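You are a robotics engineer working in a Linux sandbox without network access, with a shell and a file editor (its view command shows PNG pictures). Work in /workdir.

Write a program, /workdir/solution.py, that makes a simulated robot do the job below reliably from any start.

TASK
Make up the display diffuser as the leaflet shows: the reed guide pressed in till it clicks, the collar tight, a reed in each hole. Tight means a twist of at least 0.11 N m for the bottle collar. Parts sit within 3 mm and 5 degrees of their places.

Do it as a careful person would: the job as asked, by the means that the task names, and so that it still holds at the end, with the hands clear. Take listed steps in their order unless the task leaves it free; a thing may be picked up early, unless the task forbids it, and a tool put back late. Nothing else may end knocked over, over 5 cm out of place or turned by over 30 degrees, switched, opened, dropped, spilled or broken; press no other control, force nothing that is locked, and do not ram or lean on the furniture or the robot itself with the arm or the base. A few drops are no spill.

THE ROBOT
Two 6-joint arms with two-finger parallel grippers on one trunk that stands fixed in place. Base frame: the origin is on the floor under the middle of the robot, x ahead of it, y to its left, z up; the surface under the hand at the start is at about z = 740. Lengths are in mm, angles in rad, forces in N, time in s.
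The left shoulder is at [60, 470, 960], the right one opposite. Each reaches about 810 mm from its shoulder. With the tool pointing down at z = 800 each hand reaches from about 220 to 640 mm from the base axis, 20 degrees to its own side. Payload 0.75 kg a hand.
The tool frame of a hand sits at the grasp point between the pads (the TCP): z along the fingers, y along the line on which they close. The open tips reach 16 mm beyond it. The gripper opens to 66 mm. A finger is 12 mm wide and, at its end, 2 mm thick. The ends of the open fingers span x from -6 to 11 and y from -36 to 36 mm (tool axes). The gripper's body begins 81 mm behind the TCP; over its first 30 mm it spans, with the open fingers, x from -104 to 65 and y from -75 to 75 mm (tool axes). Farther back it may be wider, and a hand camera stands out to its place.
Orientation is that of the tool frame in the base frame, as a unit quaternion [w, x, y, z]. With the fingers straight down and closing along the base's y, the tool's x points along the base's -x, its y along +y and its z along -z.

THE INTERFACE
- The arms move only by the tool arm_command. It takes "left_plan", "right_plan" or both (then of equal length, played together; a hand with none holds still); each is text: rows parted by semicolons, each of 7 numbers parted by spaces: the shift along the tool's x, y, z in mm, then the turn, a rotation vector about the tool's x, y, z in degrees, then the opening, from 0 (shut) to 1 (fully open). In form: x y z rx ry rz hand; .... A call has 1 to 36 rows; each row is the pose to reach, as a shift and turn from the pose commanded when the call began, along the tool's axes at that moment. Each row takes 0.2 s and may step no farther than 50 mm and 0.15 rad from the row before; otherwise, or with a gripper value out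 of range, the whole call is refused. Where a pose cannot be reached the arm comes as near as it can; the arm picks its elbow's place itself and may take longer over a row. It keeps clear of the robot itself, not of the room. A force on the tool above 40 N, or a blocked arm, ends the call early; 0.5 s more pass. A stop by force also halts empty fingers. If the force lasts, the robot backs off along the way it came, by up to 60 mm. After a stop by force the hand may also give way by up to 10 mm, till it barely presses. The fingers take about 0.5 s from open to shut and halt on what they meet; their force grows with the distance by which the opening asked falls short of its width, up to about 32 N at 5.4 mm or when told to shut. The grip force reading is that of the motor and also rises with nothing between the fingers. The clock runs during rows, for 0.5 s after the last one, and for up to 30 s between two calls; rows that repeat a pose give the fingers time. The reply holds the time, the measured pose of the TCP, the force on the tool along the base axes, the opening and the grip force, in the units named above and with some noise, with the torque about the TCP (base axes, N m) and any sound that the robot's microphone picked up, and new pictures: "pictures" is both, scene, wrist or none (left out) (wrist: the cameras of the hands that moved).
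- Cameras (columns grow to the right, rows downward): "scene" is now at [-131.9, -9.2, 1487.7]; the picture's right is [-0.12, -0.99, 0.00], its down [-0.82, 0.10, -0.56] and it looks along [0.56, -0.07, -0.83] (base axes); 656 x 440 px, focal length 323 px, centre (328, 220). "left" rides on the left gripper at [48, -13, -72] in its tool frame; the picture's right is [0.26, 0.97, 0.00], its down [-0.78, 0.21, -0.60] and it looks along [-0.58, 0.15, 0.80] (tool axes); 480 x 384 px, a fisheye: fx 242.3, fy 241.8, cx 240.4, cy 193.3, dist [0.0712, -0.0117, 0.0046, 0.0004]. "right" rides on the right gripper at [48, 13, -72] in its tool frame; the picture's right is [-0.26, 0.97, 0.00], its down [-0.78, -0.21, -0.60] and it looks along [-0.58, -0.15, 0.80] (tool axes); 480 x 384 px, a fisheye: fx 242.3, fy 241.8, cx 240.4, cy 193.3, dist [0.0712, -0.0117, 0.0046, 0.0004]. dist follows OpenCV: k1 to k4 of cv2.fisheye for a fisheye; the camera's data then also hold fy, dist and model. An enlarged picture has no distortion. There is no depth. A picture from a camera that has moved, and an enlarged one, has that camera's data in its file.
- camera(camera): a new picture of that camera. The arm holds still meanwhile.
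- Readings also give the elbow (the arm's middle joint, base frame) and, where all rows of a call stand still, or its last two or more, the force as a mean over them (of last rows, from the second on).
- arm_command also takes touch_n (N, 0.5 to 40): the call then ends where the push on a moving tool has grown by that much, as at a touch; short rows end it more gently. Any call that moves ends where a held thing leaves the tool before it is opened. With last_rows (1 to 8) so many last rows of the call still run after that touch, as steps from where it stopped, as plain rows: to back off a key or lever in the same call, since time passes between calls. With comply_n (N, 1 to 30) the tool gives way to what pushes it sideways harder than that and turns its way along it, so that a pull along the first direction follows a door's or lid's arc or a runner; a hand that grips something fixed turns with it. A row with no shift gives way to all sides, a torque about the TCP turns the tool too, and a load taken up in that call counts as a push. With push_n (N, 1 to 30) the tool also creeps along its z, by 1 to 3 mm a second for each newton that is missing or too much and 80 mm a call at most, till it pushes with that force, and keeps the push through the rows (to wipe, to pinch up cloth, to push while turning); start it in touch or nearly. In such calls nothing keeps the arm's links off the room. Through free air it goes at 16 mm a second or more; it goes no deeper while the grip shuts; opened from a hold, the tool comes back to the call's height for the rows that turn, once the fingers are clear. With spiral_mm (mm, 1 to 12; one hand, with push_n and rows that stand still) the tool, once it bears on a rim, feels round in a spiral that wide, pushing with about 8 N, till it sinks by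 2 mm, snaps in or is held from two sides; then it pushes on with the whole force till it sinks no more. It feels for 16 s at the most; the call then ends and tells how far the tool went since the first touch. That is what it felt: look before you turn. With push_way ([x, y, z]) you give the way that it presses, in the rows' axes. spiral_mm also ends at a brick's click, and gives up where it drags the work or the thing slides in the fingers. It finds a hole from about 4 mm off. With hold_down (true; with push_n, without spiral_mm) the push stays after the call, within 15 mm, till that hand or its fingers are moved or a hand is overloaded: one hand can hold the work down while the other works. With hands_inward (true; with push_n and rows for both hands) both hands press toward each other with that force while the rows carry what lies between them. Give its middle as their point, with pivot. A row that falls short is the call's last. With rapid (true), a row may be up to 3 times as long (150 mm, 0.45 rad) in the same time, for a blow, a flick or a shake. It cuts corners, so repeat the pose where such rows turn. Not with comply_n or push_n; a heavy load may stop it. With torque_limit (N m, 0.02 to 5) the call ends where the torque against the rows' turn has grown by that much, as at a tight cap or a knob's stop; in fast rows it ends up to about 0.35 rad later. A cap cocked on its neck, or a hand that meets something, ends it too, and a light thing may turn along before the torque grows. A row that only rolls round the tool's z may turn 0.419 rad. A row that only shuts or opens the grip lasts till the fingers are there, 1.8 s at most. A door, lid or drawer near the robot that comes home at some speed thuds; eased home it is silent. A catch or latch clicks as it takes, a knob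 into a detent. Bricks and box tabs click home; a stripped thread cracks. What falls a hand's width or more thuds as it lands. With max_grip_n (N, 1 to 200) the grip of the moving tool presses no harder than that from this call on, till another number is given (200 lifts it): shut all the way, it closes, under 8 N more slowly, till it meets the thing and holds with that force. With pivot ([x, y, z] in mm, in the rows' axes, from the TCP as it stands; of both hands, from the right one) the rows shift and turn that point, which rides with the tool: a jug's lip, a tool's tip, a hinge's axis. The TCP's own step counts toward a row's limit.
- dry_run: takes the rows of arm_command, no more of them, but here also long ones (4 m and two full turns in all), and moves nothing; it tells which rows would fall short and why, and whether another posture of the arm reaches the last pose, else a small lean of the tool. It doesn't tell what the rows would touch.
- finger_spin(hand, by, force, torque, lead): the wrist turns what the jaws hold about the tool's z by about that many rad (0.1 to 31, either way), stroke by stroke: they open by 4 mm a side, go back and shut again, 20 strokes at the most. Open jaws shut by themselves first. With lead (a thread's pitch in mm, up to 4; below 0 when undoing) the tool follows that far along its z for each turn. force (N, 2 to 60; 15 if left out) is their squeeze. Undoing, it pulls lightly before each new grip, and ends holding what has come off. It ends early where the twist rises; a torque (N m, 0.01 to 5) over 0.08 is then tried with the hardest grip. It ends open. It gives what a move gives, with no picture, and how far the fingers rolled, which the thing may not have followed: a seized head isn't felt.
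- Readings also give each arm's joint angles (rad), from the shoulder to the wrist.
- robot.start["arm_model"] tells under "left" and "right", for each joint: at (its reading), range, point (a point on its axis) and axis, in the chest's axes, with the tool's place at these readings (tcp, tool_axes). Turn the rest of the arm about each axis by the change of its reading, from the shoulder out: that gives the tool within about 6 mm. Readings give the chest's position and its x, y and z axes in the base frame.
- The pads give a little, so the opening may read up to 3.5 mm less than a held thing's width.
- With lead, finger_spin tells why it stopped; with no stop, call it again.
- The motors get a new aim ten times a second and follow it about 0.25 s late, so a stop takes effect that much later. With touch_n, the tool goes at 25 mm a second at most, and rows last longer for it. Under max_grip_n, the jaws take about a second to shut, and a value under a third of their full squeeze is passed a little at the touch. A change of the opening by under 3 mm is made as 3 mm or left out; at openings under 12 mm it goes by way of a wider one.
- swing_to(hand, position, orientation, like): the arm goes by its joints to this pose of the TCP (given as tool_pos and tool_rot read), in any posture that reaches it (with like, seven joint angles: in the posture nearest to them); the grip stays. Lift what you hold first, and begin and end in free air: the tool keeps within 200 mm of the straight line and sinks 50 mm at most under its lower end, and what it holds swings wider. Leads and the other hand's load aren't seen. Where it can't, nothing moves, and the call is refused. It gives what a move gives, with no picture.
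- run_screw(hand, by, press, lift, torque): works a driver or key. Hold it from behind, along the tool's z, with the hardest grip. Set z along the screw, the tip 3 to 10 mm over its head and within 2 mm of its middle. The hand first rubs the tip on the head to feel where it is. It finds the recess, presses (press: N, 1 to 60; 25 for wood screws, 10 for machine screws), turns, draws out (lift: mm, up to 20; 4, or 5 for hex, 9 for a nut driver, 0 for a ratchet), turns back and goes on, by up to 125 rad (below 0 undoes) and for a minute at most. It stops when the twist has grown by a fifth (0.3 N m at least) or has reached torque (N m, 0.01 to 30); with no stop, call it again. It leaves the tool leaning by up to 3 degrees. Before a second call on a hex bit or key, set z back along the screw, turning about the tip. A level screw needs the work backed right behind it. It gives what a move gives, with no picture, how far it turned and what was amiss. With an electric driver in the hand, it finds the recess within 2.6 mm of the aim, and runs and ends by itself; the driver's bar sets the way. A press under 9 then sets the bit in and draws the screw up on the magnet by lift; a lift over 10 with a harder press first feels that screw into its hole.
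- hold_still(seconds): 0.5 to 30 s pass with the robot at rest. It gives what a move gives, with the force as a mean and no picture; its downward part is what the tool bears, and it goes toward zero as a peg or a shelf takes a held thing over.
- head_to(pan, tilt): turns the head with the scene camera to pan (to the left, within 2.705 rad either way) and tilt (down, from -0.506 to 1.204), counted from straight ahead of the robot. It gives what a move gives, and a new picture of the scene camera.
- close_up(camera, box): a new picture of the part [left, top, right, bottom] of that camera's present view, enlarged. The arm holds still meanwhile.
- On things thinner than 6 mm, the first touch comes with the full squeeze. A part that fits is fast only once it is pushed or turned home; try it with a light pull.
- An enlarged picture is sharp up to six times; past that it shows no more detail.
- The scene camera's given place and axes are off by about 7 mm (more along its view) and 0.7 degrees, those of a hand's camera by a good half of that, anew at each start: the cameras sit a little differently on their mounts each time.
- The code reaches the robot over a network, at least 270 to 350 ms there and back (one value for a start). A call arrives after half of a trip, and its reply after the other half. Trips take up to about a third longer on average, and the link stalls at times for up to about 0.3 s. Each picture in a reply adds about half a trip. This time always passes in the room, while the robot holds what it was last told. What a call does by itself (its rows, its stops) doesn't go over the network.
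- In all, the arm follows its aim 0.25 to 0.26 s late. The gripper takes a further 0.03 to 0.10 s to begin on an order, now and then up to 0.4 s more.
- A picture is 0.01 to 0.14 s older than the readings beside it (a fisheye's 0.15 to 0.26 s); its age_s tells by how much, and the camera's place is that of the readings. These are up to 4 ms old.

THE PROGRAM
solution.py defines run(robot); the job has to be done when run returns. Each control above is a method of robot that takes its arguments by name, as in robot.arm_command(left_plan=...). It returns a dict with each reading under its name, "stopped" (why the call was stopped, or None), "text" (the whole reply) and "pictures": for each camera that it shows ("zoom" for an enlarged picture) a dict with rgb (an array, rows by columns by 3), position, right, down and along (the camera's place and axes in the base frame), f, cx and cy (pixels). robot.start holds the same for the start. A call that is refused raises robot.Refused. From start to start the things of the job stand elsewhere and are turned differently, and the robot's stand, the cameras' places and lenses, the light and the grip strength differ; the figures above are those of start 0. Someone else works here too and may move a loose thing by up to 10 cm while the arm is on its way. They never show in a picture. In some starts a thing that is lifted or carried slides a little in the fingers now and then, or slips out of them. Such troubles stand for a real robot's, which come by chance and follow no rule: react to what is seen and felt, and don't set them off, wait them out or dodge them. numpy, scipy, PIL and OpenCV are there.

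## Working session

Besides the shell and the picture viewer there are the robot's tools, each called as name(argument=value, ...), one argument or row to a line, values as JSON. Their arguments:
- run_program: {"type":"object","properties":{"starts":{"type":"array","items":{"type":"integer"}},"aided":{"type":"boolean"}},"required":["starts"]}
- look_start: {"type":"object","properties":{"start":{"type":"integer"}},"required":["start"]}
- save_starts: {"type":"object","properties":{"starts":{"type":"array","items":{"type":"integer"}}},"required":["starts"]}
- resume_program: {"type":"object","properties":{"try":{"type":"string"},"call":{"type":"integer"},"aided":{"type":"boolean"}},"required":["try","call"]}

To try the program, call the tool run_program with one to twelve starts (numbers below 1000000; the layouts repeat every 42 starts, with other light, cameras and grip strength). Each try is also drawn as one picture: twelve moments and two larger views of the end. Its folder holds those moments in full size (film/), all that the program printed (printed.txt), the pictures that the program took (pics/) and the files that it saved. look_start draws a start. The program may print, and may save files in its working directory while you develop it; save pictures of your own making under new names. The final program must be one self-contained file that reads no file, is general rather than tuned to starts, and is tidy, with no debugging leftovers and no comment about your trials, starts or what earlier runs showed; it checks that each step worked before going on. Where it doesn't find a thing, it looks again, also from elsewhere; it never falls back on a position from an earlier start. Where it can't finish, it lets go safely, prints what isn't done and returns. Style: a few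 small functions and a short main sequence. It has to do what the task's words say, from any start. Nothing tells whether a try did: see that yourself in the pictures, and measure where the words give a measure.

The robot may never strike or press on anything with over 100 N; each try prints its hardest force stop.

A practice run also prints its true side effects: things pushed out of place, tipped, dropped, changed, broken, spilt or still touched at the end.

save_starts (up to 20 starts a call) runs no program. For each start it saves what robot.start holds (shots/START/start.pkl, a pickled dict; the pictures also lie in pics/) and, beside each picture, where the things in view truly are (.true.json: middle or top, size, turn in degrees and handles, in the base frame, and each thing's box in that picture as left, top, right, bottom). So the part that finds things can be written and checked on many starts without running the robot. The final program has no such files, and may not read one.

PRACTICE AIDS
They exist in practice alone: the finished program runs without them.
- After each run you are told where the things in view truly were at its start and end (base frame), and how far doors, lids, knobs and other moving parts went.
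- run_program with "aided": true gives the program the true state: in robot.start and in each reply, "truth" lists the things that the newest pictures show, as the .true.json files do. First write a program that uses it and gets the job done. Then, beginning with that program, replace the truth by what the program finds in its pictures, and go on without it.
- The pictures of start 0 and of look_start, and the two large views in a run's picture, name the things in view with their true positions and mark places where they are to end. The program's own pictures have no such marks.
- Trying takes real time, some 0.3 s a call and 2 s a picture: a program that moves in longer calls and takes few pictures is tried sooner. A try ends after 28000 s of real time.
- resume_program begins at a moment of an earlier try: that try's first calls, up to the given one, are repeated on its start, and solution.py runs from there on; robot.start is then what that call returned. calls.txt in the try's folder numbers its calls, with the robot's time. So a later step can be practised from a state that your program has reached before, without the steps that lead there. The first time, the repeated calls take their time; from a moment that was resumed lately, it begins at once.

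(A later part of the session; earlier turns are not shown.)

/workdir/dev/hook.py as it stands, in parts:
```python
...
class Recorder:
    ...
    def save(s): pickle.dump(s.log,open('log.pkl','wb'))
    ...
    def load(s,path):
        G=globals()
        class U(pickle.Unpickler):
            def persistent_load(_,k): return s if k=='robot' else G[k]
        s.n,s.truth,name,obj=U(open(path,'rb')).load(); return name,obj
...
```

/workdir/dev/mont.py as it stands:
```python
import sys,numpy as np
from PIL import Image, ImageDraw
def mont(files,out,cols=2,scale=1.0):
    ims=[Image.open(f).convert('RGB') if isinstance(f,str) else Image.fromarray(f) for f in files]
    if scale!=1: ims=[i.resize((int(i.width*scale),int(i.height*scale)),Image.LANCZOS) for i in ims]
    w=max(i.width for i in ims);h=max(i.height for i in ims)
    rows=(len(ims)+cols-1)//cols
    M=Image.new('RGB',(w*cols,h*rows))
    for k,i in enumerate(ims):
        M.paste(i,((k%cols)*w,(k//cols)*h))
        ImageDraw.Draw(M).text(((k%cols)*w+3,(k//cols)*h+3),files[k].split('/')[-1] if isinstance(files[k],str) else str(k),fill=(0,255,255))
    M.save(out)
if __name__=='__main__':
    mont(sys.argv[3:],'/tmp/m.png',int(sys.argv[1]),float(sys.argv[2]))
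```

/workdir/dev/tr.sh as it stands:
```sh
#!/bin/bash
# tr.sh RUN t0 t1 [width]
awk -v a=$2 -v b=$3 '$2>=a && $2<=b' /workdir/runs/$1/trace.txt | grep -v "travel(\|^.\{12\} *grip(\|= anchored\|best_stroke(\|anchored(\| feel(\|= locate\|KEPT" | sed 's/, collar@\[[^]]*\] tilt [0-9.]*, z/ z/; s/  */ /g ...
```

```bash
cd /workdir; dev/tr.sh 030_start2 1700 1770 190; echo ...; dev/tr.sh 030_start2 1965 2010 190
```

```text
 904 1716.4 went [ 0.42 -0.65 -23.12] F [1.5 1.2 1.2] w 2.3
 908 1726.0 empty_holes(right)
 909 1726.0 fit misplacement 1 holes@[479. 31.6 850.5] tilt 0.0 m4.9 s0.78 n239 d [ 0.1 0.1 -0. ]
 909 1726.0 = empty_holes [[2.6 8.1 0. ], [-6.9 -5. 0. ], [-6.9 5. 0. ]]
 909 1726.0 STEP add_reed
 909 1726.0 empty_holes(right)
 910 1726.0 fit misplacement 1 holes@[479. 31.6 850.5] tilt 0.0 m4.1 s0.81 n176 d [ 0. 0. -0.]
 910 1726.0 = empty_holes [[2.6 8.1 0. ], [-6.9 -5. 0. ], [-6.9 5. 0. ]]
 910 1726.0 take_reed(right, left)
 910 1726.0 take(pick(right cost 0.8 lean 90 grip 92.0), reed@[ 478.4 -186.2 762.5] tilt 90.0, left)
 917 1742.9 fit reed_near 1 reed@[ 488. -186.2 762.5] tilt 90.0 m2.8 s0.93 n97 d [ 9.6 -0. 0. ]
 917 1742.9 clasp(right, reed@[ 488. -191.2 762.5] tilt 90.0 m2.8 s0.93 n97, reed@[110. 23. 11.] tilt 90.0, z[-0. -0. -1.])
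 920 1748.2 poise right tries 1 miss [-0.69 -0.04 -1.76] F [-1. 0.3 0.9] q [ 0.42 0.66 1.59 -0.03 0.9 1.99]
 925 1753.7 went [-0.4 -0.39 -5.89] F [-0.1 0.5 1.3] w 18.4
 927 1756.6 xx clasp Setback the fingers have not got the reed
 927 1756.6 xx take Setback the fingers have not got the reed
 927 1756.6 xx take_reed Setback the fingers have not got the reed
 927 1756.6 PRINT Setback: the fingers have not got the reed
 927 1756.6 recover()
...
1041 1966.9 went [ 1.24 0.43 -23.59] F [-0.4 -0.7 1.2] w 2.3
1045 1976.7 empty_holes(right)
1046 1976.7 fit misplacement 1 holes@[484.1 31.5 850.5] tilt 0.0 m3.6 s0.76 n166 d [ 0.1 0.1 -0. ]
1046 1976.7 = empty_holes [[-6.9 5. 0. ]]
1046 1976.7 STEP add_reed
1046 1976.7 empty_holes(right)
1047 1976.7 fit misplacement 1 holes@[484.1 31.5 850.5] tilt 0.0 m2.6 s0.85 n101 d [ 0. -0. -0.]
1047 1976.7 = empty_holes [[-6.9 5. 0. ]]
1047 1976.7 take_reed(right, left)
1047 1976.7 take(pick(right cost 0.3 lean 90 grip 92.0), reed@[ 526.1 -185.2 762.5] tilt 90.0, left)
1054 1994.9 fit reed_near 1 reed@[ 536. -185.2 762.5] tilt 90.0 m0.5 s0.48 n100 d [ 9.9 0. -0. ]
1054 1994.9 xx take Setback the reed is no longer where it was
1054 1994.9 xx take_reed Setback the reed is no longer where it was
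1054 1994.9 PRINT Setback: the reed is no longer where it was
1054 1994.9 recover()
```

View /workdir/runs/030_start2/film.png

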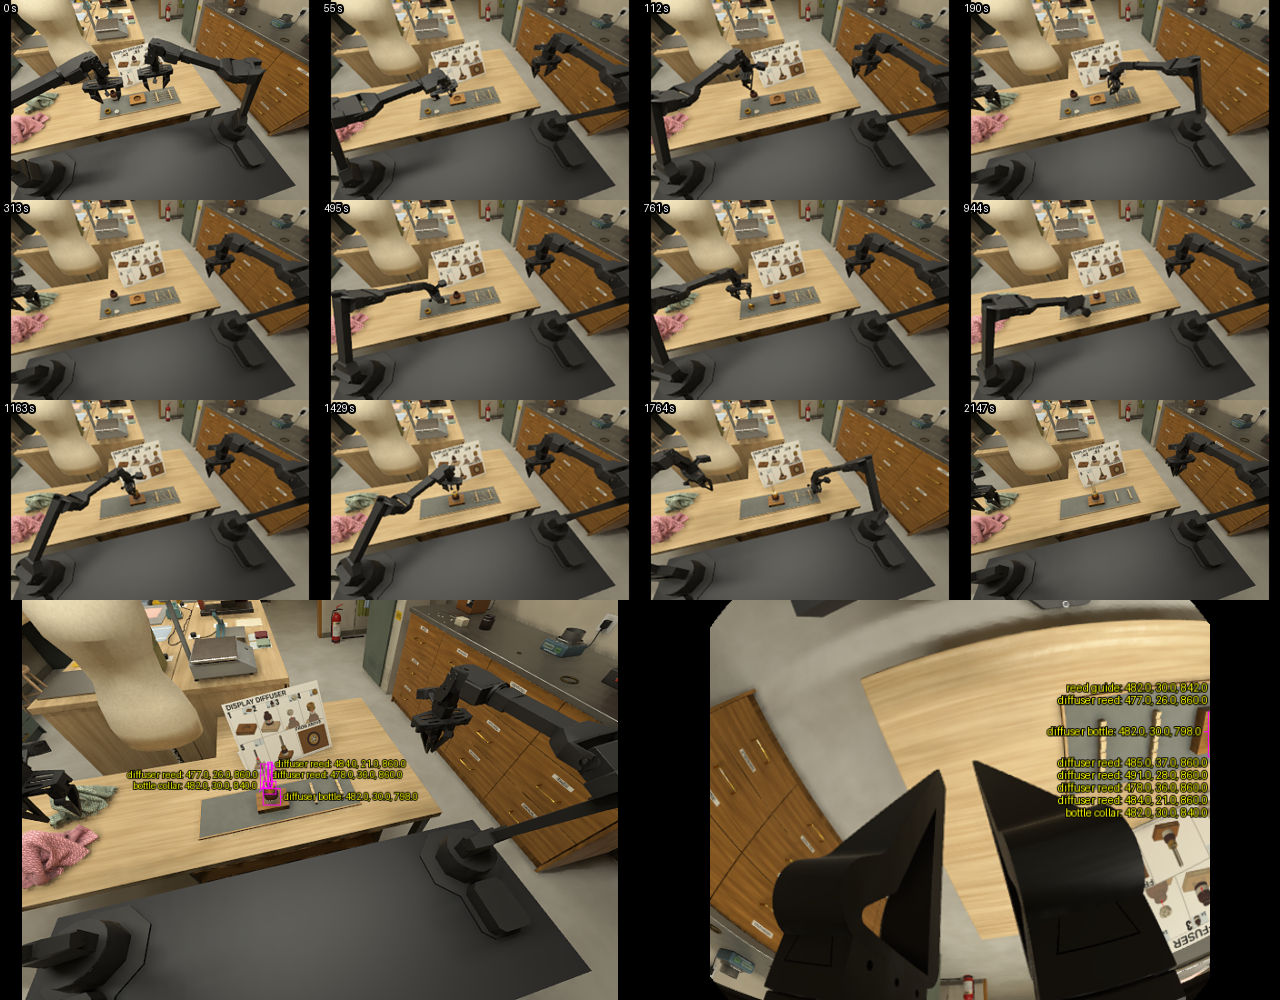

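```bash
cd /workdir; ls runs/030_start2 | grep -v "^f0\|^f1\|state_"; ls runs/030_start2/film; ls start0 start0/pics; cat start0/pics/000_scene.json | head -50
```

```text
calls.txt
film
film.png
log.pkl
pics
printed.txt
solution.py
trace.txt
00_0s.png
01_55s.png
02_112s.png
03_190s.png
04_313s.png
05_495s.png
06_761s.png
07_944s.png
08_1163s.png
09_1429s.png
10_1764s.png
11_2147s.png
start0:
pics

start0/pics:
000_left.json
000_left.png
000_right.json
000_right.png
000_scene.json
000_scene.png
{"position": [-131.9, -9.2, 1487.7], "right": [-0.1222, -0.9925, 0.0], "down": [-0.8222, 0.1012, -0.5601], "along": [0.5559, -0.0684, -0.8284], "f": 323.3, "cx": 328.0, "cy": 220.0, "age_s": 0.028}
```

```bash
cd /workdir; python3 -c "
from PIL import Image
im=Image.open('runs/030_start2/film.png'); print(im.size)
a=im.crop((235,745,305,825)).resize((840,960),Image.LANCZOS)
b=Image.open('runs/030_start2/film/11_2147s.png'); print(b.size)
s=b.size[0]/596
bb=b.crop((int((235-22)*s),int((745-600)*s),int((305-22)*s),int((825-600)*s))).resize((840,960),Image.LANCZOS)
m=Image.new('RGB',(1680,960)); m.paste(a,(0,0)); m.paste(bb,(840,0)); m.save('/tmp/m.png')"
```

```text
(1280, 1000)
(640, 400)
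```

View /tmp/m.png

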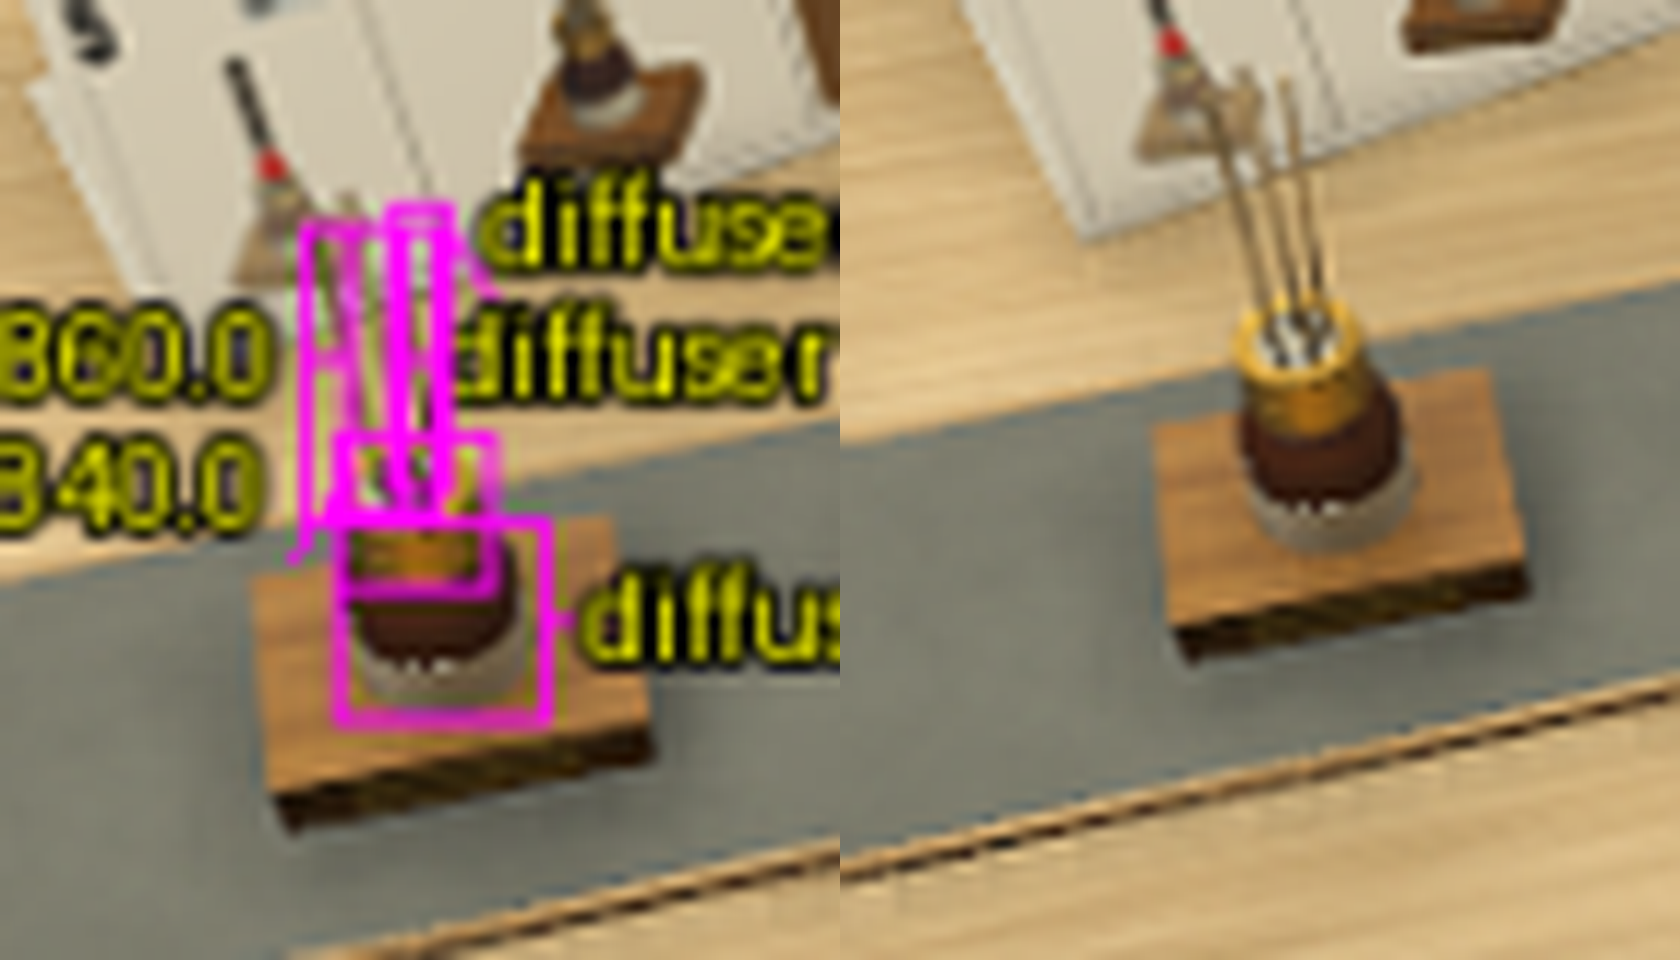

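```bash
cd /workdir; ls shots | head -30; ls shots/0 shots/0/pics; python3 -c "
import json,glob
for f in glob.glob('shots/0/pics/*scene*.true.json'):
    d=json.load(open(f))
    print(json.dumps(d)[:3000])"
```

```text
0
1
10
11
12
13
14
15
16
17
18
19
2
3
4
5
6
7
8
9
shots/0:
pics
start.pkl

shots/0/pics:
000_left.json
000_left.png
000_left.true.json
000_right.json
000_right.png
000_right.true.json
000_scene.json
000_scene.png
000_scene.true.json
{"time_s": 0.0, "things": [{"name": "diffuser bottle", "centre": [420.0, 200.0, 792.0], "size": [56.0, 56.0, 86.0], "yaw": -90.0, "tilt": 0, "foot_top_z": [749.0, 835.0], "box": [214, 187, 240, 219]}, {"name": "diffuser reed", "centre": [336.0, -140.0, 762.0], "size": [3.0, 3.0, 200.0], "yaw": -180.0, "tilt": 90, "foot_top_z": [760.0, 763.0], "box": [319, 218, 392, 226]}, {"name": "diffuser reed", "centre": [358.0, -140.0, 762.0], "size": [3.0, 3.0, 200.0], "yaw": -180.0, "tilt": 90, "foot_top_z": [760.0, 763.0], "box": [318, 212, 390, 220]}, {"name": "diffuser reed", "centre": [380.0, -140.0, 762.0], "size": [3.0, 3.0, 200.0], "yaw": -180.0, "tilt": 90, "foot_top_z": [760.0, 763.0], "box": [317, 205, 389, 213]}, {"name": "diffuser reed", "centre": [402.0, -140.0, 762.0], "size": [3.0, 3.0, 200.0], "yaw": -180.0, "tilt": 90, "foot_top_z": [760.0, 763.0], "box": [316, 199, 387, 206]}, {"name": "diffuser reed", "centre": [424.0, -140.0, 762.0], "size": [3.0, 3.0, 200.0], "yaw": -180.0, "tilt": 90, "foot_top_z": [760.0, 763.0], "box": [316, 193, 385, 200]}, {"name": "reed guide", "centre": [355.0, 200.0, 756.0], "size": [30.0, 29.0, 15.0], "yaw": -56.0, "tilt": 0, "foot_top_z": [749.0, 764.0], "box": [222, 223, 234, 234]}, {"name": "bottle collar", "centre": [411.0, 271.0, 761.0], "size": [42.0, 42.0, 24.0], "yaw": 16.0, "tilt":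 0, "foot_top_z": [749.0, 773.0], "box": [193, 205, 212, 222]}, {"name": "diffuser parts board", "centre": [380.0, 50.0, 751.0], "size": [620.0, 190.0, 23.0], "yaw": -90.0, "tilt": 0, "foot_top_z": [740.0, 763.0], "box": [164, 183, 402, 261]}, {"name": "teak plinth", "centre": [390.0, 70.0, 761.0], "size": [120.0, 90.0, 24.0], "yaw": -90.0, "tilt": 0, "foot_top_z": [749.0, 773.0], "box": [254, 196, 300, 231]}]}
```

View /workdir/start0/pics/000_scene.png

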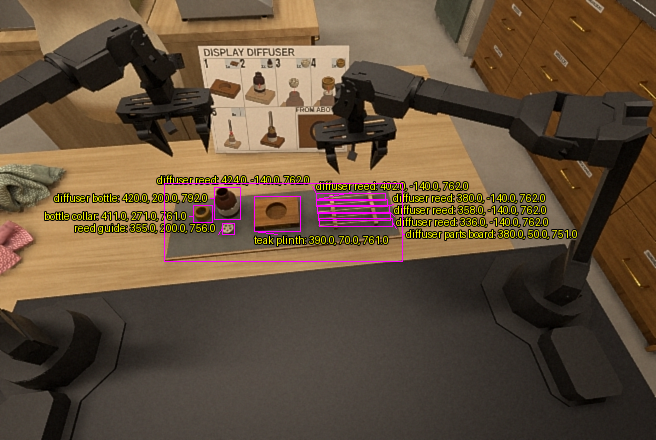

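```bash
cd /workdir/dev; cat lib.py | head -60; cat > t64.py <<'E'
import pickle,sys,glob,numpy as np
for d in sorted(glob.glob('/workdir/runs/%s_start*'%sys.argv[1])):
    log=pickle.load(open(d+'/log.pkl','rb'))
    last={}; reeds=None
    for name,kw,r in log:
        if name=='mark': continue
        t=r.get('truth')
        if t:
            rs=[o for o in t if o['name']=='diffuser reed']
            if len(rs)==5: reeds=rs
            for o in t: last[o['name']]=o
    b=np.array(last['diffuser bottle']['centre']); p=last['teak plinth']
    print(d[-11:],'bottle-plinth',(b-p['centre']),'pyaw',p['yaw'],'tilts',[last[k]['tilt'] for k in('diffuser bottle','reed guide','bottle collar')],'reed tilt',[o['tilt'] for o in reeds],'r',[round(float(np.hypot(*(o['centre']-b)[:2])),1) for o in reeds])
E
python3 t64.py 030
```

```text
import glob,pickle,json,time,sys,os
sys.path.insert(0,'/workdir/dev')
for _f in sorted(glob.glob('/workdir/src/p*.py')): exec(compile(open(_f).read(),_f,'exec'))
from PIL import Image
from mont import mont
np.set_printoptions(precision=2, suppress=True, linewidth=200)
def loadlog(n): return pickle.load(open(f'/workdir/runs/{n}/log.pkl','rb'))
def shot(n): return pickle.load(open(f'/workdir/shots/{n}/start.pkl','rb'))
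def truth(n):
    T={}
    for f in glob.glob(f'/workdir/shots/{n}/pics/*.true.json'):
        for o in json.load(open(f))['things']: T[o['name']]=o
    return T
def draw(view,P,z=2,col=(0,255,0),im=None,r=14):
    if im is None: im=cv2.resize(view.rgb,None,fx=z,fy=z,interpolation=cv2.INTER_CUBIC)
    for u in view.project(np.asarray(P,float).reshape(-1,3)):
        if np.abs(u).max()<5000: cv2.circle(im,tuple(np.int32(((u+.5)*z-.5)*16)),r,col,-1,cv2.LINE_AA,4)
    return im
COL=[(200,0,0),(0,140,0),(0,0,220),(200,120,0),(150,0,150),(0,150,150),(0,0,0)]
def plot(series,title='',w=500,h=300,lines=False):
    im=np.full((h,w,3),255,np.uint8); S=[(np.asarray(x,float),np.asarray(y,float)) for x,y in series if len(x)]
    X=np.concatenate([s[0] for s in S]); Y=np.concatenate([s[1] for s in S]); x0,x1,y0,y1=X.min(),X.max()+1e-9,Y.min(),Y.max()+1e-9
    f=lambda x,y:np.int32(np.column_stack([45+(x-x0)/(x1-x0)*(w-55),h-20-(y-y0)/(y1-y0)*(h-40)]))
    for t in np.linspace(0,1,5):
        u=f(np.array([x0+t*(x1-x0)]),np.array([y0+t*(y1-y0)]))[0]; cv2.line(im,(45,u[1]),(w,u[1]),(225,)*3); cv2.line(im,(u[0],20),(u[0],h-20),(225,)*3)
        cv2.putText(im,'%.3g'%(y0+t*(y1-y0)),(0,u[1]+4),0,.38,(0,0,0)); cv2.putText(im,'%.4g'%(x0+t*(x1-x0)),(u[0]-25,h-5),0,.38,(0,0,0))
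    for k,(x,y) in enumerate(S):
        P=f(x,y)
        if lines: cv2.polylines(im,[P],False,COL[k%7],1,cv2.LINE_AA)
        else:
            for u in P: cv2.circle(im,tuple(u),2,COL[k%7],-1)
    cv2.putText(im,title,(60,14),0,.45,(0,0,0)); return im
def views_of(run):
    log=loadlog(run); out=[]; T=None; B=None
    for n,kw,r in log:
        if n=='mark' and kw['tag']=='view':
            v=View(list(log[r['index']][2]['pictures'].values())[0]).placed(r['p'],r['R']); v.kind=r['kind']; v.cam=r['cam']; v.solids=r['solids']; out.append(v)
        if n=='mark' and kw['tag']=='truth': T=r['truth']
        if n=='mark' and kw['tag']=='board': B=r
    b=Board(B['centre'][:2],np.arctan2(B['R'][1,0],B['R'][0,0])); shift=np.r_[b.centre[:2]-T['diffuser parts board']['centre'][:2],0]
    return out,T,b,shift
def state(run,n=None):
    G=globals()
    class U(pickle.Unpickler):
        def persistent_load(_,k): return None if k=='robot' else G[k]
    fs=sorted(glob.glob(f'/workdir/runs/{run}/state_*.pkl'),key=lambda f:int(f.split('_')[-1][:-4]))
    if n is not None: fs=[f for f in fs if int(f.split('_')[-1][:-4])<=n]
    return U(open(fs[-1],'rb')).load()[3]
def view_of(log,n):
    r=next(r for k,kw,r in log if k!='mark' and r['n']==n); pic=list(r['pictures'].values())[0]
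    return View(dict(pic,rgb=cv2.imdecode(pic['rgb'],1)))
def fit_views(log,m):
    out=[]
    for n,p,R,hid in m['views']:
        v=view_of(log,n).placed(p,R); v.hidden=np.unpackbits(hid)[:v.hidden.size].reshape(v.hidden.shape); out.append(v)
    return out
def fits(log,who=None): return [r for k,kw,r in log if k=='mark' and kw['tag']=='fit' and who in(None,r['who'])]
/030_start0 bottle-plinth [ 0.  0. 37.] pyaw -91.0 tilts [0, 0, 0] reed tilt [2, 3, 2, 1, 2] r [6.3, 9.8, 6.4, 10.0, 9.4]
/030_start1 bottle-plinth [-1.  0. 37.] pyaw -91.0 tilts [0, 0, 0] reed tilt [0, 1, 6, 0, 2] r [9.1, 9.5, 10.6, 7.6, 6.4]
030_start11 bottle-plinth [ 0. -1. 37.] pyaw -91.0 tilts [0, 0, 0] reed tilt [2, 2, 5, 2, 2] r [7.2, 9.1, 10.2, 9.5, 7.2]
030_start13 bottle-plinth [ 0. -1. 37.] pyaw -90.0 tilts [0, 0, 0] reed tilt [2, 2, 2, 3, 1] r [10.0, 7.1, 9.9, 9.2, 9.2]
030_start14 bottle-plinth [ 0. -1. 37.] pyaw -91.0 tilts [0, 0, 0] reed tilt [1, 1, 0, 1, 1] r [9.9, 9.1, 9.2, 6.3, 6.0]
030_start16 bottle-plinth [ 0. -1. 37.] pyaw -91.0 tilts [0, 0, 0] reed tilt [2, 4, 2, 2, 1] r [7.2, 9.5, 7.3, 10.0, 9.0]
030_start17 bottle-plinth [ 0. -1. 37.] pyaw -91.0 tilts [0, 0, 0] reed tilt [1, 2, 1, 2, 0] r [9.5, 8.0, 7.2, 9.2, 7.6]
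/030_start2 bottle-plinth [-1. -1. 37.] pyaw -91.0 tilts [0, 0, 0] reed tilt [0, 1, 3, 3, 1] r [7.6, 9.2, 7.2, 9.2, 6.4]
/030_start3 bottle-plinth [-1. -1. 37.] pyaw -91.0 tilts [0, 0, 0] reed tilt [2, 0, 0, 2, 0] r [7.8, 8.2, 8.6, 6.3, 8.0]
/030_start6 bottle-plinth [-1.  0. 37.] pyaw -91.0 tilts [0, 0, 0] reed tilt [4, 2, 2, 1, 3] r [9.5, 10.0, 9.2, 8.5, 9.2]
/030_start7 bottle-plinth [ 1. -1. 37.] pyaw -91.0 tilts [0, 0, 0] reed tilt [2, 2, 0, 3, 2] r [10.0, 7.0, 8.6, 9.8, 8.1]
/030_start8 bottle-plinth [ 1. -1. 37.] pyaw -91.0 tilts [0, 0, 0] reed tilt [1, 2, 3, 2, 2] r [8.6, 9.2, 9.4, 10.8, 9.5]
```

```bash
cd /workdir/dev; cat > t65.py <<'E'
import pickle,sys,glob,numpy as np
log=pickle.load(open('/workdir/runs/%s/log.pkl'%sys.argv[1],'rb'))
prev=None
for name,kw,r in log:
    if name=='mark': continue
    t=r.get('truth')
    if t:
        rs=[o for o in t if o['name']=='diffuser reed' and o['tilt']<60]
        s=' '.join('%s t%d y%d |'%([int(c) for c in o['centre']],o['tilt'],o['yaw']) for o in rs)
        if rs and s!=prev: print(r['n'],round(r['time']),name[:8],kw.get('camera',''),s)
        prev=s
E
python3 t65.py 030_start1; python3 t65.py 030_start11 | head -40
```

```text
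454 836 arm_comm  [328, 80, 927] t22 y58 |
455 840 arm_comm  [408, 91, 974] t1 y58 |
456 842 swing_to  [409, 91, 974] t1 y58 |
513 985 arm_comm  [311, -69, 998] t9 y56 |
514 988 arm_comm  [315, -60, 978] t0 y58 |Traceback (most recent call last):
  File "/workdir/dev/t65.py", line 10, in <module>
    if rs and s!=prev: print(r['n'],round(r['time']),name[:8],kw.get('camera',''),s)
                                          ~^^^^^^^^
KeyError: 'time'
Traceback (most recent call last):
  File "/workdir/dev/t65.py", line 10, in <module>
    if rs and s!=prev: print(r['n'],round(r['time']),name[:8],kw.get('camera',''),s)
                                          ~^^^^^^^^
KeyError: 'time'
```

```bash
cd /workdir/dev; sed -i "s/round(r\['time'\])/round(r.get('time',0))/" t65.py; python3 t65.py 030_start1 | cut -c1-220
```

```text
454 836 arm_comm  [328, 80, 927] t22 y58 |
455 840 arm_comm  [408, 91, 974] t1 y58 |
456 842 swing_to  [409, 91, 974] t1 y58 |
457 0 close_up scene [409, 91, 975] t1 y58 |
458 843 hold_sti  [409, 92, 975] t1 y58 |
460 847 arm_comm  [442, 127, 966] t0 y57 |
461 849 arm_comm  [442, 127, 954] t0 y56 |
462 852 arm_comm  [443, 126, 954] t0 y57 |
463 854 arm_comm  [444, 127, 960] t0 y56 |
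464 856 arm_comm  [444, 126, 958] t0 y56 |
465 858 arm_comm  [443, 127, 957] t0 y57 |
466 859 arm_comm  [443, 126, 956] t0 y57 |
467 860 arm_comm  [444, 127, 953] t0 y56 |
469 862 arm_comm  [444, 127, 952] t0 y56 |
470 863 arm_comm  [444, 126, 950] t0 y56 |
471 864 arm_comm  [443, 126, 949] t0 y56 |
472 865 arm_comm  [443, 126, 948] t0 y56 |
473 866 arm_comm  [443, 126, 944] t0 y56 |
475 868 arm_comm  [443, 126, 942] t0 y56 |
476 869 arm_comm  [443, 126, 939] t0 y56 |
477 870 arm_comm  [443, 126, 938] t0 y56 |
478 872 arm_comm  [444, 126, 936] t0 y56 |
479 874 arm_comm  [444, 126, 878] t0 y56 |
480 876 arm_comm  [441, 127, 860] t2 y56 |
481 877 arm_comm  [441, 126, 860] t2 y56 |
499 908 arm_comm  [441, 127, 860] t2 y56 |
503 921 arm_comm  [325, 81, 930] t19 y58 | [441, 127, 860] t2 y56 |
504 925 arm_comm  [408, 91, 974] t1 y58 | [441, 127, 860] t2 y56 |
506 0 close_up scene [408, 91, 975] t1 y58 | [441, 127, 860] t2 y56 |
507 928 hold_sti  [408, 92, 975] t1 y58 | [441, 127, 860] t2 y56 |
509 931 arm_comm  [431, 130, 967] t0 y58 | [441, 127, 860] t2 y56 |
510 933 arm_comm  [432, 129, 958] t0 y58 | [441, 127, 860] t2 y56 |
511 935 arm_comm  [433, 129, 957] t0 y58 | [441, 127, 860] t2 y56 |
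512 937 arm_comm  [436, 130, 957] t0 y58 | [441, 127, 860] t2 y56 |
513 940 arm_comm  [434, 129, 957] t0 y58 | [441, 127, 860] t2 y56 |
514 942 arm_comm  [434, 130, 956] t0 y58 | [441, 127, 860] t2 y56 |
515 943 arm_comm  [434, 130, 955] t0 y58 | [441, 127, 860] t2 y56 |
516 944 arm_comm  [434, 130, 954] t0 y58 | [441, 127, 860] t2 y56 |
517 945 arm_comm  [434, 130, 953] t0 y58 | [441, 127, 860] t2 y56 |
518 946 arm_comm  [434, 130, 951] t0 y58 | [441, 127, 860] t2 y56 |
519 947 arm_comm  [434, 130, 950] t0 y58 | [441, 127, 860] t2 y56 |
520 948 arm_comm  [434, 130, 949] t0 y58 | [441, 127, 860] t2 y56 |
521 949 arm_comm  [435, 130, 947] t0 y58 | [441, 127, 860] t2 y56 |
522 950 arm_comm  [435, 130, 946] t0 y58 | [441, 127, 860] t2 y56 |
523 951 arm_comm  [435, 130, 944] t0 y58 | [441, 127, 860] t2 y56 |
524 952 arm_comm  [435, 130, 943] t0 y58 | [441, 127, 860] t2 y56 |
525 953 arm_comm  [435, 130, 941] t0 y58 | [444, 126, 860] t1 y57 |
526 954 arm_comm  [435, 130, 940] t0 y58 | [442, 127, 860] t1 y57 |
527 955 arm_comm  [435, 130, 938] t0 y58 | [441, 127, 860] t2 y57 |
528 956 arm_comm  [435, 130, 936] t0 y58 | [441, 127, 860] t2 y57 |
529 957 arm_comm  [435, 130, 934] t0 y58 | [441, 127, 860] t2 y57 |
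530 960 arm_comm  [434, 129, 877] t0 y57 | [441, 127, 860] t2 y57 |
531 962 arm_comm  [435, 128, 860] t1 y57 | [442, 126, 860] t1 y57 |
532 964 arm_comm  [435, 131, 860] t1 y57 | [441, 127, 860] t2 y57 |
553 1006 arm_comm  [315, 73, 933] t27 y59 | [435, 131, 860] t1 y57 | [441, 127, 860] t2 y57 |
554 1010 arm_comm  [409, 92, 975] t0 y58 | [435, 131, 860] t1 y57 | [441, 127, 860] t2 y57 |
555 1011 swing_to  [410, 92, 974] t0 y58 | [435, 131, 860] t1 y57 | [441, 127, 860] t2 y57 |
557 1013 hold_sti  [410, 92, 975] t0 y58 | [435, 131, 860] t1 y57 | [441, 127, 860] t2 y57 |
559 1017 arm_comm  [443, 116, 967] t1 y57 | [435, 131, 860] t1 y57 | [441, 127, 860] t2 y57 |
560 1019 arm_comm  [444, 116, 956] t0 y57 | [435, 131, 860] t1 y57 | [441, 127, 860] t2 y57 |
561 1021 arm_comm  [446, 116, 958] t0 y56 | [435, 131, 860] t1 y57 | [441, 127, 860] t2 y57 |
562 1023 arm_comm  [444, 117, 958] t0 y57 | [435, 131, 860] t1 y57 | [441, 127, 860] t2 y57 |
563 1025 arm_comm  [443, 117, 959] t0 y57 | [435, 131, 860] t1 y57 | [441, 127, 860] t2 y57 |
564 1027 arm_comm  [443, 118, 958] t0 y57 | [435, 131, 860] t1 y57 | [441, 127, 860] t2 y57 |
565 1030 arm_comm  [444, 117, 956] t0 y57 | [435, 131, 860] t1 y57 | [441, 127, 860] t2 y57 |
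567 1032 arm_comm  [444, 117, 954] t0 y57 | [435, 131, 860] t1 y57 | [441, 127, 860] t2 y57 |
568 1033 arm_comm  [444, 117, 953] t0 y57 | [435, 131, 860] t1 y57 | [441, 127, 860] t2 y57 |
569 1034 arm_comm  [445, 117, 953] t0 y57 | [435, 131, 860] t1 y57 | [441, 127, 860] t2 y57 |
570 1035 arm_comm  [445, 117, 952] t0 y57 | [435, 131, 860] t1 y57 | [441, 127, 860] t2 y57 |
571 1036 arm_comm  [445, 117, 951] t0 y57 | [435, 131, 860] t1 y57 | [441, 127, 860] t2 y57 |
572 1037 arm_comm  [445, 116, 949] t0 y57 | [435, 131, 860] t1 y57 | [441, 127, 860] t2 y57 |
573 1038 arm_comm  [445, 116, 947] t0 y57 | [435, 131, 860] t1 y57 | [441, 127, 860] t2 y57 |
574 1039 arm_comm  [445, 116, 946] t0 y57 | [435, 131, 860] t1 y57 | [441, 127, 860] t2 y57 |
575 1040 arm_comm  [445, 116, 944] t0 y57 | [435, 131, 860] t1 y57 | [441, 127, 860] t2 y57 |
576 1041 arm_comm  [445, 116, 942] t0 y57 | [435, 131, 860] t1 y57 | [441, 127, 860] t2 y57 |
577 1042 arm_comm  [445, 116, 941] t0 y57 | [435, 131, 860] t1 y57 | [441, 127, 860] t2 y57 |
578 1043 arm_comm  [444, 116, 938] t0 y57 | [435, 130, 860] t1 y57 | [441, 127, 860] t2 y57 |
579 1044 arm_comm  [444, 116, 936] t0 y57 | [434, 131, 860] t1 y57 | [441, 127, 860] t2 y57 |
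580 1045 arm_comm  [444, 116, 934] t0 y57 | [435, 131, 860] t1 y57 | [441, 127, 860] t2 y57 |
581 1048 arm_comm  [445, 117, 878] t0 y57 | [432, 130, 860] t1 y57 | [441, 127, 860] t2 y57 |
582 1050 arm_comm  [445, 115, 860] t6 y58 | [434, 129, 860] t0 y57 | [441, 127, 860] t2 y57 |
605 1095 arm_comm  [304, 69, 930] t31 y59 | [445, 115, 860] t6 y58 | [434, 129, 860] t0 y57 | [441, 127, 860] t2 y57 |
606 1099 arm_comm  [406, 93, 974] t1 y58 | [445, 115, 860] t6 y58 | [434, 129, 860] t0 y57 | [441, 127, 860] t2 y57 |
607 1100 swing_to  [406, 93, 973] t1 y58 | [445, 115, 860] t6 y58 | [434, 129, 860] t0 y57 | [441, 127, 860] t2 y57 |
609 1102 hold_sti  [406, 93, 974] t1 y58 | [445, 115, 860] t6 y58 | [434, 129, 860] t0 y57 | [441, 127, 860] t2 y57 |
610 0 close_up left [407, 93, 974] t1 y58 | [445, 115, 860] t6 y58 | [434, 129, 860] t0 y57 | [441, 127, 860] t2 y57 |
611 1105 arm_comm  [425, 120, 966] t0 y58 | [445, 115, 860] t6 y58 | [434, 129, 860] t0 y57 | [441, 127, 860] t2 y57 |
612 1107 arm_comm  [427, 120, 956] t0 y57 | [445, 115, 860] t6 y58 | [434, 129, 860] t0 y57 | [441, 127, 860] t2 y57 |
613 1109 arm_comm  [429, 122, 957] t0 y58 | [445, 115, 860] t6 y58 | [434, 129, 860] t0 y57 | [441, 127, 860] t2 y57 |
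614 1111 arm_comm  [428, 122, 957] t0 y58 | [445, 115, 860] t6 y58 | [434, 129, 860] t0 y57 | [441, 127, 860] t2 y57 |
615 1113 arm_comm  [428, 121, 958] t0 y58 | [445, 115, 860] t6 y58 | [434, 129, 860] t0 y57 | [441, 127, 860] t2 y57 |
616 1114 arm_comm  [428, 120, 956] t0 y58 | [445, 115, 860] t6 y58 | [434, 129, 860] t0 y57 | [441, 127, 860] t2 y57 |
617 1116 arm_comm  [428, 121, 954] t0 y58 | [445, 115, 860] t6 y58 | [434, 129, 860] t0 y57 | [441, 127, 860] t2 y57 |
619 1118 arm_comm  [428, 120, 952] t0 y58 | [445, 115, 860] t6 y58 | [434, 129, 860] t0 y57 | [441, 127, 860] t2 y57 |
620 1119 arm_comm  [428, 120, 949] t0 y58 | [445, 115, 860] t6 y58 | [434, 129, 860] t0 y57 | [441, 127, 860] t2 y57 |
622 1121 arm_comm  [428, 120, 947] t0 y58 | [445, 115, 860] t6 y58 | [434, 129, 860] t0 y57 | [441, 127, 860] t2 y57 |
623 1122 arm_comm  [428, 121, 946] t0 y58 | [445, 115, 860] t6 y58 | [434, 129, 860] t0 y57 | [441, 127, 860] t2 y57 |
624 1123 arm_comm  [428, 121, 944] t0 y58 | [445, 115, 860] t6 y58 | [434, 129, 860] t0 y57 | [441, 127, 860] t2 y57 |
625 1124 arm_comm  [428, 120, 943] t0 y58 | [445, 115, 860] t6 y58 | [434, 129, 860] t0 y57 | [441, 127, 860] t2 y57 |
626 1125 arm_comm  [428, 120, 941] t0 y58 | [445, 115, 860] t6 y58 | [434, 129, 860] t0 y57 | [441, 127, 860] t2 y57 |
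627 1126 arm_comm  [428, 120, 940] t0 y58 | [445, 115, 860] t6 y58 | [434, 129, 860] t0 y57 | [441, 127, 860] t2 y57 |
628 1127 arm_comm  [428, 120, 939] t0 y58 | [445, 115, 860] t6 y58 | [434, 129, 860] t0 y57 | [441, 127, 860] t2 y57 |
629 1128 arm_comm  [428, 120, 938] t0 y58 | [445, 115, 860] t6 y58 | [434, 129, 860] t0 y57 | [441, 127, 860] t2 y57 |
630 1129 arm_comm  [428, 120, 936] t0 y58 | [445, 115, 860] t6 y58 | [434, 129, 860] t0 y57 | [441, 127, 860] t2 y57 |
631 1132 arm_comm  [429, 120, 880] t0 y57 | [445, 115, 860] t6 y58 | [434, 129, 860] t0 y57 | [441, 127, 860] t2 y57 |
632 1134 arm_comm  [430, 123, 860] t1 y57 | [445, 115, 860] t6 y58 | [434, 129, 860] t0 y57 | [441, 127, 860] t2 y57 |
657 1181 arm_comm  [406, 91, 971] t2 y58 | [430, 123, 860] t1 y57 | [445, 115, 860] t6 y58 | [434, 129, 860] t0 y57 | [441, 127, 860] t2 y57 |
658 1182 swing_to  [406, 91, 972] t2 y58 | [430, 123, 860] t1 y57 | [445, 115, 860] t6 y58 | [434, 129, 860] t0 y57 | [441, 127, 860] t2 y57 |
659 0 close_up scene [406, 92, 972] t2 y58 | [430, 123, 860] t1 y57 | [445, 115, 860] t6 y58 | [434, 129, 860] t0 y57 | [441, 127, 860] t2 y57 |
660 1184 hold_sti  [406, 92, 973] t2 y58 | [430, 123, 860] t1 y57 | [445, 115, 860] t6 y58 | [434, 129, 860] t0 y57 | [441, 127, 860] t2 y57 |
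662 1187 arm_comm  [432, 113, 966] t0 y57 | [430, 123, 860] t1 y57 | [445, 115, 860] t6 y58 | [434, 129, 860] t0 y57 | [441, 127, 860] t2 y57 |
663 1189 arm_comm  [433, 114, 956] t1 y57 | [430, 123, 860] t1 y57 | [445, 115, 860] t6 y58 | [434, 129, 860] t0 y57 | [441, 127, 860] t2 y57 |
664 1192 arm_comm  [435, 112, 959] t0 y56 | [430, 123, 860] t1 y57 | [445, 115, 860] t6 y58 | [434, 129, 860] t0 y57 | [441, 127, 860] t2 y57 |
665 1194 arm_comm  [433, 112, 956] t1 y57 | [430, 123, 860] t1 y57 | [445, 115, 860] t6 y58 | [434, 129, 860] t0 y57 | [441, 127, 860] t2 y57 |
666 1196 arm_comm  [434, 113, 959] t0 y57 | [430, 123, 860] t1 y57 | [445, 115, 860] t6 y58 | [434, 129, 860] t0 y57 | [441, 127, 860] t2 y57 |
667 1197 arm_comm  [434, 113, 958] t0 y57 | [430, 123, 860] t1 y57 | [445, 115, 860] t6 y58 | [434, 129, 860] t0 y57 | [441, 127, 860] t2 y57 |
668 1198 arm_comm  [434, 114, 957] t0 y57 | [430, 123, 860] t1 y57 | [445, 115, 860] t6 y58 | [434, 129, 860] t0 y57 | [441, 127, 860] t2 y57 |
669 1199 arm_comm  [434, 113, 955] t0 y57 | [430, 123, 860] t1 y57 | [445, 115, 860] t6 y58 | [434, 129, 860] t0 y57 | [441, 127, 860] t2 y57 |
670 1200 arm_comm  [434, 113, 954] t0 y57 | [430, 123, 860] t1 y57 | [445, 115, 860] t6 y58 | [434, 129, 860] t0 y57 | [441, 127, 860] t2 y57 |
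671 1201 arm_comm  [434, 113, 951] t0 y57 | [430, 123, 860] t1 y57 | [445, 115, 860] t6 y58 | [434, 129, 860] t0 y57 | [441, 127, 860] t2 y57 |
672 1202 arm_comm  [434, 113, 950] t0 y57 | [430, 123, 860] t1 y57 | [445, 115, 860] t6 y58 | [434, 129, 860] t0 y57 | [441, 127, 860] t2 y57 |
673 1203 arm_comm  [434, 113, 949] t0 y57 | [430, 123, 860] t1 y57 | [445, 115, 860] t6 y58 | [434, 129, 860] t0 y57 | [441, 127, 860] t2 y57 |
674 1204 arm_comm  [434, 113, 947] t0 y57 | [430, 123, 860] t1 y57 | [445, 115, 860] t6 y58 | [434, 129, 860] t0 y57 | [441, 127, 860] t2 y57 |
675 1205 arm_comm  [434, 114, 946] t0 y57 | [430, 123, 860] t1 y57 | [445, 115, 860] t6 y58 | [434, 129, 860] t0 y57 | [441, 127, 860] t2 y57 |
676 1206 arm_comm  [434, 114, 945] t0 y57 | [430, 123, 860] t1 y57 | [445, 115, 860] t6 y58 | [434, 129, 860] t0 y57 | [441, 127, 860] t2 y57 |
677 1207 arm_comm  [435, 114, 943] t0 y57 | [430, 123, 860] t1 y57 | [445, 115, 860] t6 y58 | [434, 129, 860] t0 y57 | [441, 127, 860] t2 y57 |
678 1208 arm_comm  [435, 114, 942] t0 y57 | [430, 123, 860] t1 y57 | [445, 115, 860] t6 y58 | [434, 129, 860] t0 y57 | [441, 127, 860] t2 y57 |
679 1210 arm_comm  [434, 113, 940] t0 y57 | [430, 123, 860] t1 y57 | [445, 115, 860] t6 y58 | [434, 129, 860] t0 y57 | [441, 127, 860] t2 y57 |
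680 1211 arm_comm  [434, 113, 938] t0 y57 | [430, 123, 860] t1 y57 | [445, 115, 860] t6 y58 | [434, 129, 860] t0 y57 | [441, 127, 860] t2 y57 |
681 1212 arm_comm  [434, 113, 936] t0 y57 | [430, 123, 860] t1 y57 | [445, 115, 860] t6 y58 | [434, 129, 860] t0 y57 | [441, 127, 860] t2 y57 |
682 1214 arm_comm  [435, 113, 880] t0 y57 | [430, 123, 860] t1 y57 | [445, 115, 860] t6 y58 | [434, 129, 860] t0 y57 | [441, 127, 860] t2 y57 |
683 1216 arm_comm  [435, 113, 860] t0 y56 | [430, 123, 860] t1 y57 | [445, 115, 860] t6 y58 | [434, 129, 860] t0 y57 | [441, 127, 860] t2 y57 |
684 1217 arm_comm  [436, 113, 860] t0 y56 | [428, 119, 860] t1 y57 | [445, 115, 860] t6 y58 | [434, 129, 860] t0 y57 | [441, 127, 860] t2 y57 |
```

```bash
cd /workdir/dev; ls ../runs | sed 's/_.*//' | uniq -c | tail -12; df -h /workdir | tail -1; cat > t66.py <<'E'
import pickle,sys,glob,numpy as np
rows=[]
for pat in sys.argv[1:]:
  for d in sorted(glob.glob('/workdir/runs/%s_start*'%pat)):
    try: log=pickle.load(open(d+'/log.pkl','rb'))
    except Exception: continue
    prev=None; b=None
    for name,kw,r in log:
        if name=='mark' or not r.get('truth'): continue
        t=r['truth']; rs=[o for o in t if o['name']=='diffuser reed' and o['tilt']<30]
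        b=next((np.array(o['centre']) for o in t if o['name']=='diffuser bottle'),b)
        if prev is not None:
            hi=[o for o in prev if 862<o['centre'][2]<895]; 
            if hi and not [o for o in rs if 862<o['centre'][2]]:
                k=prev.index(hi[0])
                if len(rs)==len(prev):
                    o=rs[k]; rows.append((d[-11:],len(rs),hi[0]['centre'][2]-860,hi[0]['tilt'],o['tilt'],np.hypot(*(hi[0]['centre']-b)[:2]),np.hypot(*(o['centre']-b)[:2]),*(np.array(o['centre'])-hi[0]['centre'])[:2]))
        prev=rs
T=np.array([r[1:] for r in rows]); print(len(T),'tilt hist',np.bincount(T[:,3].astype(int)),'drop',np.percentile(T[:,1],[5,50,95]))
for r in rows:
    if r[4]>=4: print(r[0],np.round(r[1:],1))
for n in range(1,6): print(n,np.bincount(T[T[:,0]==n,3].astype(int)))
E
python3 t66.py 026 027 028 029 030
```

```text
      1 020
      1 021
      1 022
      1 023
      1 024
      6 025
     12 026
      6 027
     12 028
     12 029
     12 030
/dev/vda        252G  9.4G   72G  12% /
160 tilt hist [14 70 54 11  9  1  1] drop [15. 19. 20.]
028_start11 [ 3.  20.   0.   4.   9.2  9.4 -1.  -1. ]
028_start14 [ 2.  18.   0.   4.   7.6  8.9 -1.   1. ]
/028_start2 [ 5. 14.  1.  4.  9. 10. -1. -1.]
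/028_start3 [ 2.  19.   0.   4.   9.1 10.4  1.  -2. ]
/028_start3 [ 5.  17.   0.   4.   9.2  9.8 -2.   2. ]
029_start12 [ 2.  22.   1.   4.   9.  10.2 -2.   1. ]
029_start19 [ 4.  18.   0.   4.   9.2 10.2  0.  -1. ]
/030_start1 [ 3.  18.   0.   6.   9.4 10.6  0.  -2. ]
030_start11 [ 4.  21.   0.   5.   8.2  9.5  1.  -1. ]
030_start16 [ 2.  20.   0.   4.   8.9  9.8  1.   0. ]
/030_start6 [ 5.  16.   0.   4.   8.5  9.5 -1.   0. ]
1 [ 1 18 15]
2 [ 0 16  8  4  4]
3 [ 4 13 10  3  1  0  1]
4 [ 3 13  9  4  1  1]
5 [ 6 10 12  0  3]
```

```bash
cd /workdir/dev; ls | tr '\n' ' '; grep -l "RESUME" *.py | head; ls ../runs/030_start1/state_*; grep -n "STEP" ../runs/030_start1/trace.txt; sed -n 430,436p ../runs/030_start1/calls.txt | cut -c1-200; cat ed.py
```

```text
a1.py a2.py a3.py a4.py base.py calls.py e1.py e10.py e11.py e12.py e13.py e14.py e2.py e3.py e4.py e5.py e6.py e7.py e8.py e9.py ed.py hook.py kin.py lib.py mk.sh mont.py seen.py t1.py t10.py t11.py t12.py t13.py t2.py t20.py t21.py t22.py t3.py t30.py t31.py t32.py t33.py t34.py t35.py t36.py t4.py t40.py t41.py t5.py t50.py t51.py t52.py t53.py t54.py t55.py t56.py t57.py t58.py t59.py t6.py t60.py t61.py t62.py t63.py t64.py t65.py t66.py t7.py t8.py t9.py tr.sh util.py vis.py hook.py
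../runs/030_start1/state_132.pkl
../runs/030_start1/state_183.pkl
../runs/030_start1/state_263.pkl
../runs/030_start1/state_419.pkl
../runs/030_start1/state_483.pkl
../runs/030_start1/state_534.pkl
../runs/030_start1/state_585.pkl
../runs/030_start1/state_635.pkl
../runs/030_start1/state_98.pkl
38:  98  235.1 STEP survey
75: 132  317.3 STEP seat_bottle
128: 183  389.5 STEP seat_guide
208: 263  513.5 STEP screw_collar
341: 419  762.2 STEP add_reed
386: 483  880.9 STEP add_reed
418: 534  967.1 STEP add_reed
450: 585 1054.7 STEP add_reed
482: 635 1138.8 STEP add_reed
430 790.4 s close_up
431 791.9 s hold_still
432 792.2 s close_up
433 793.5 s close_up
434 795.4 s arm_command
435 800.3 s arm_command
436 805.2 s arm_command
def sub(f,a,b):
    f='/workdir/src/'+f.replace('.py','')+'.py'; s=open(f).read(); assert s.count(a)==1,(f,a,s.count(a)); open(f,'w').write(s.replace(a,b))
def between(f,a,b,new):
    f='/workdir/src/'+f.replace('.py','')+'.py'; s=open(f).read(); i=s.index(a); j=s.index(b,i); open(f,'w').write(s[:i]+new+s[j:])
```

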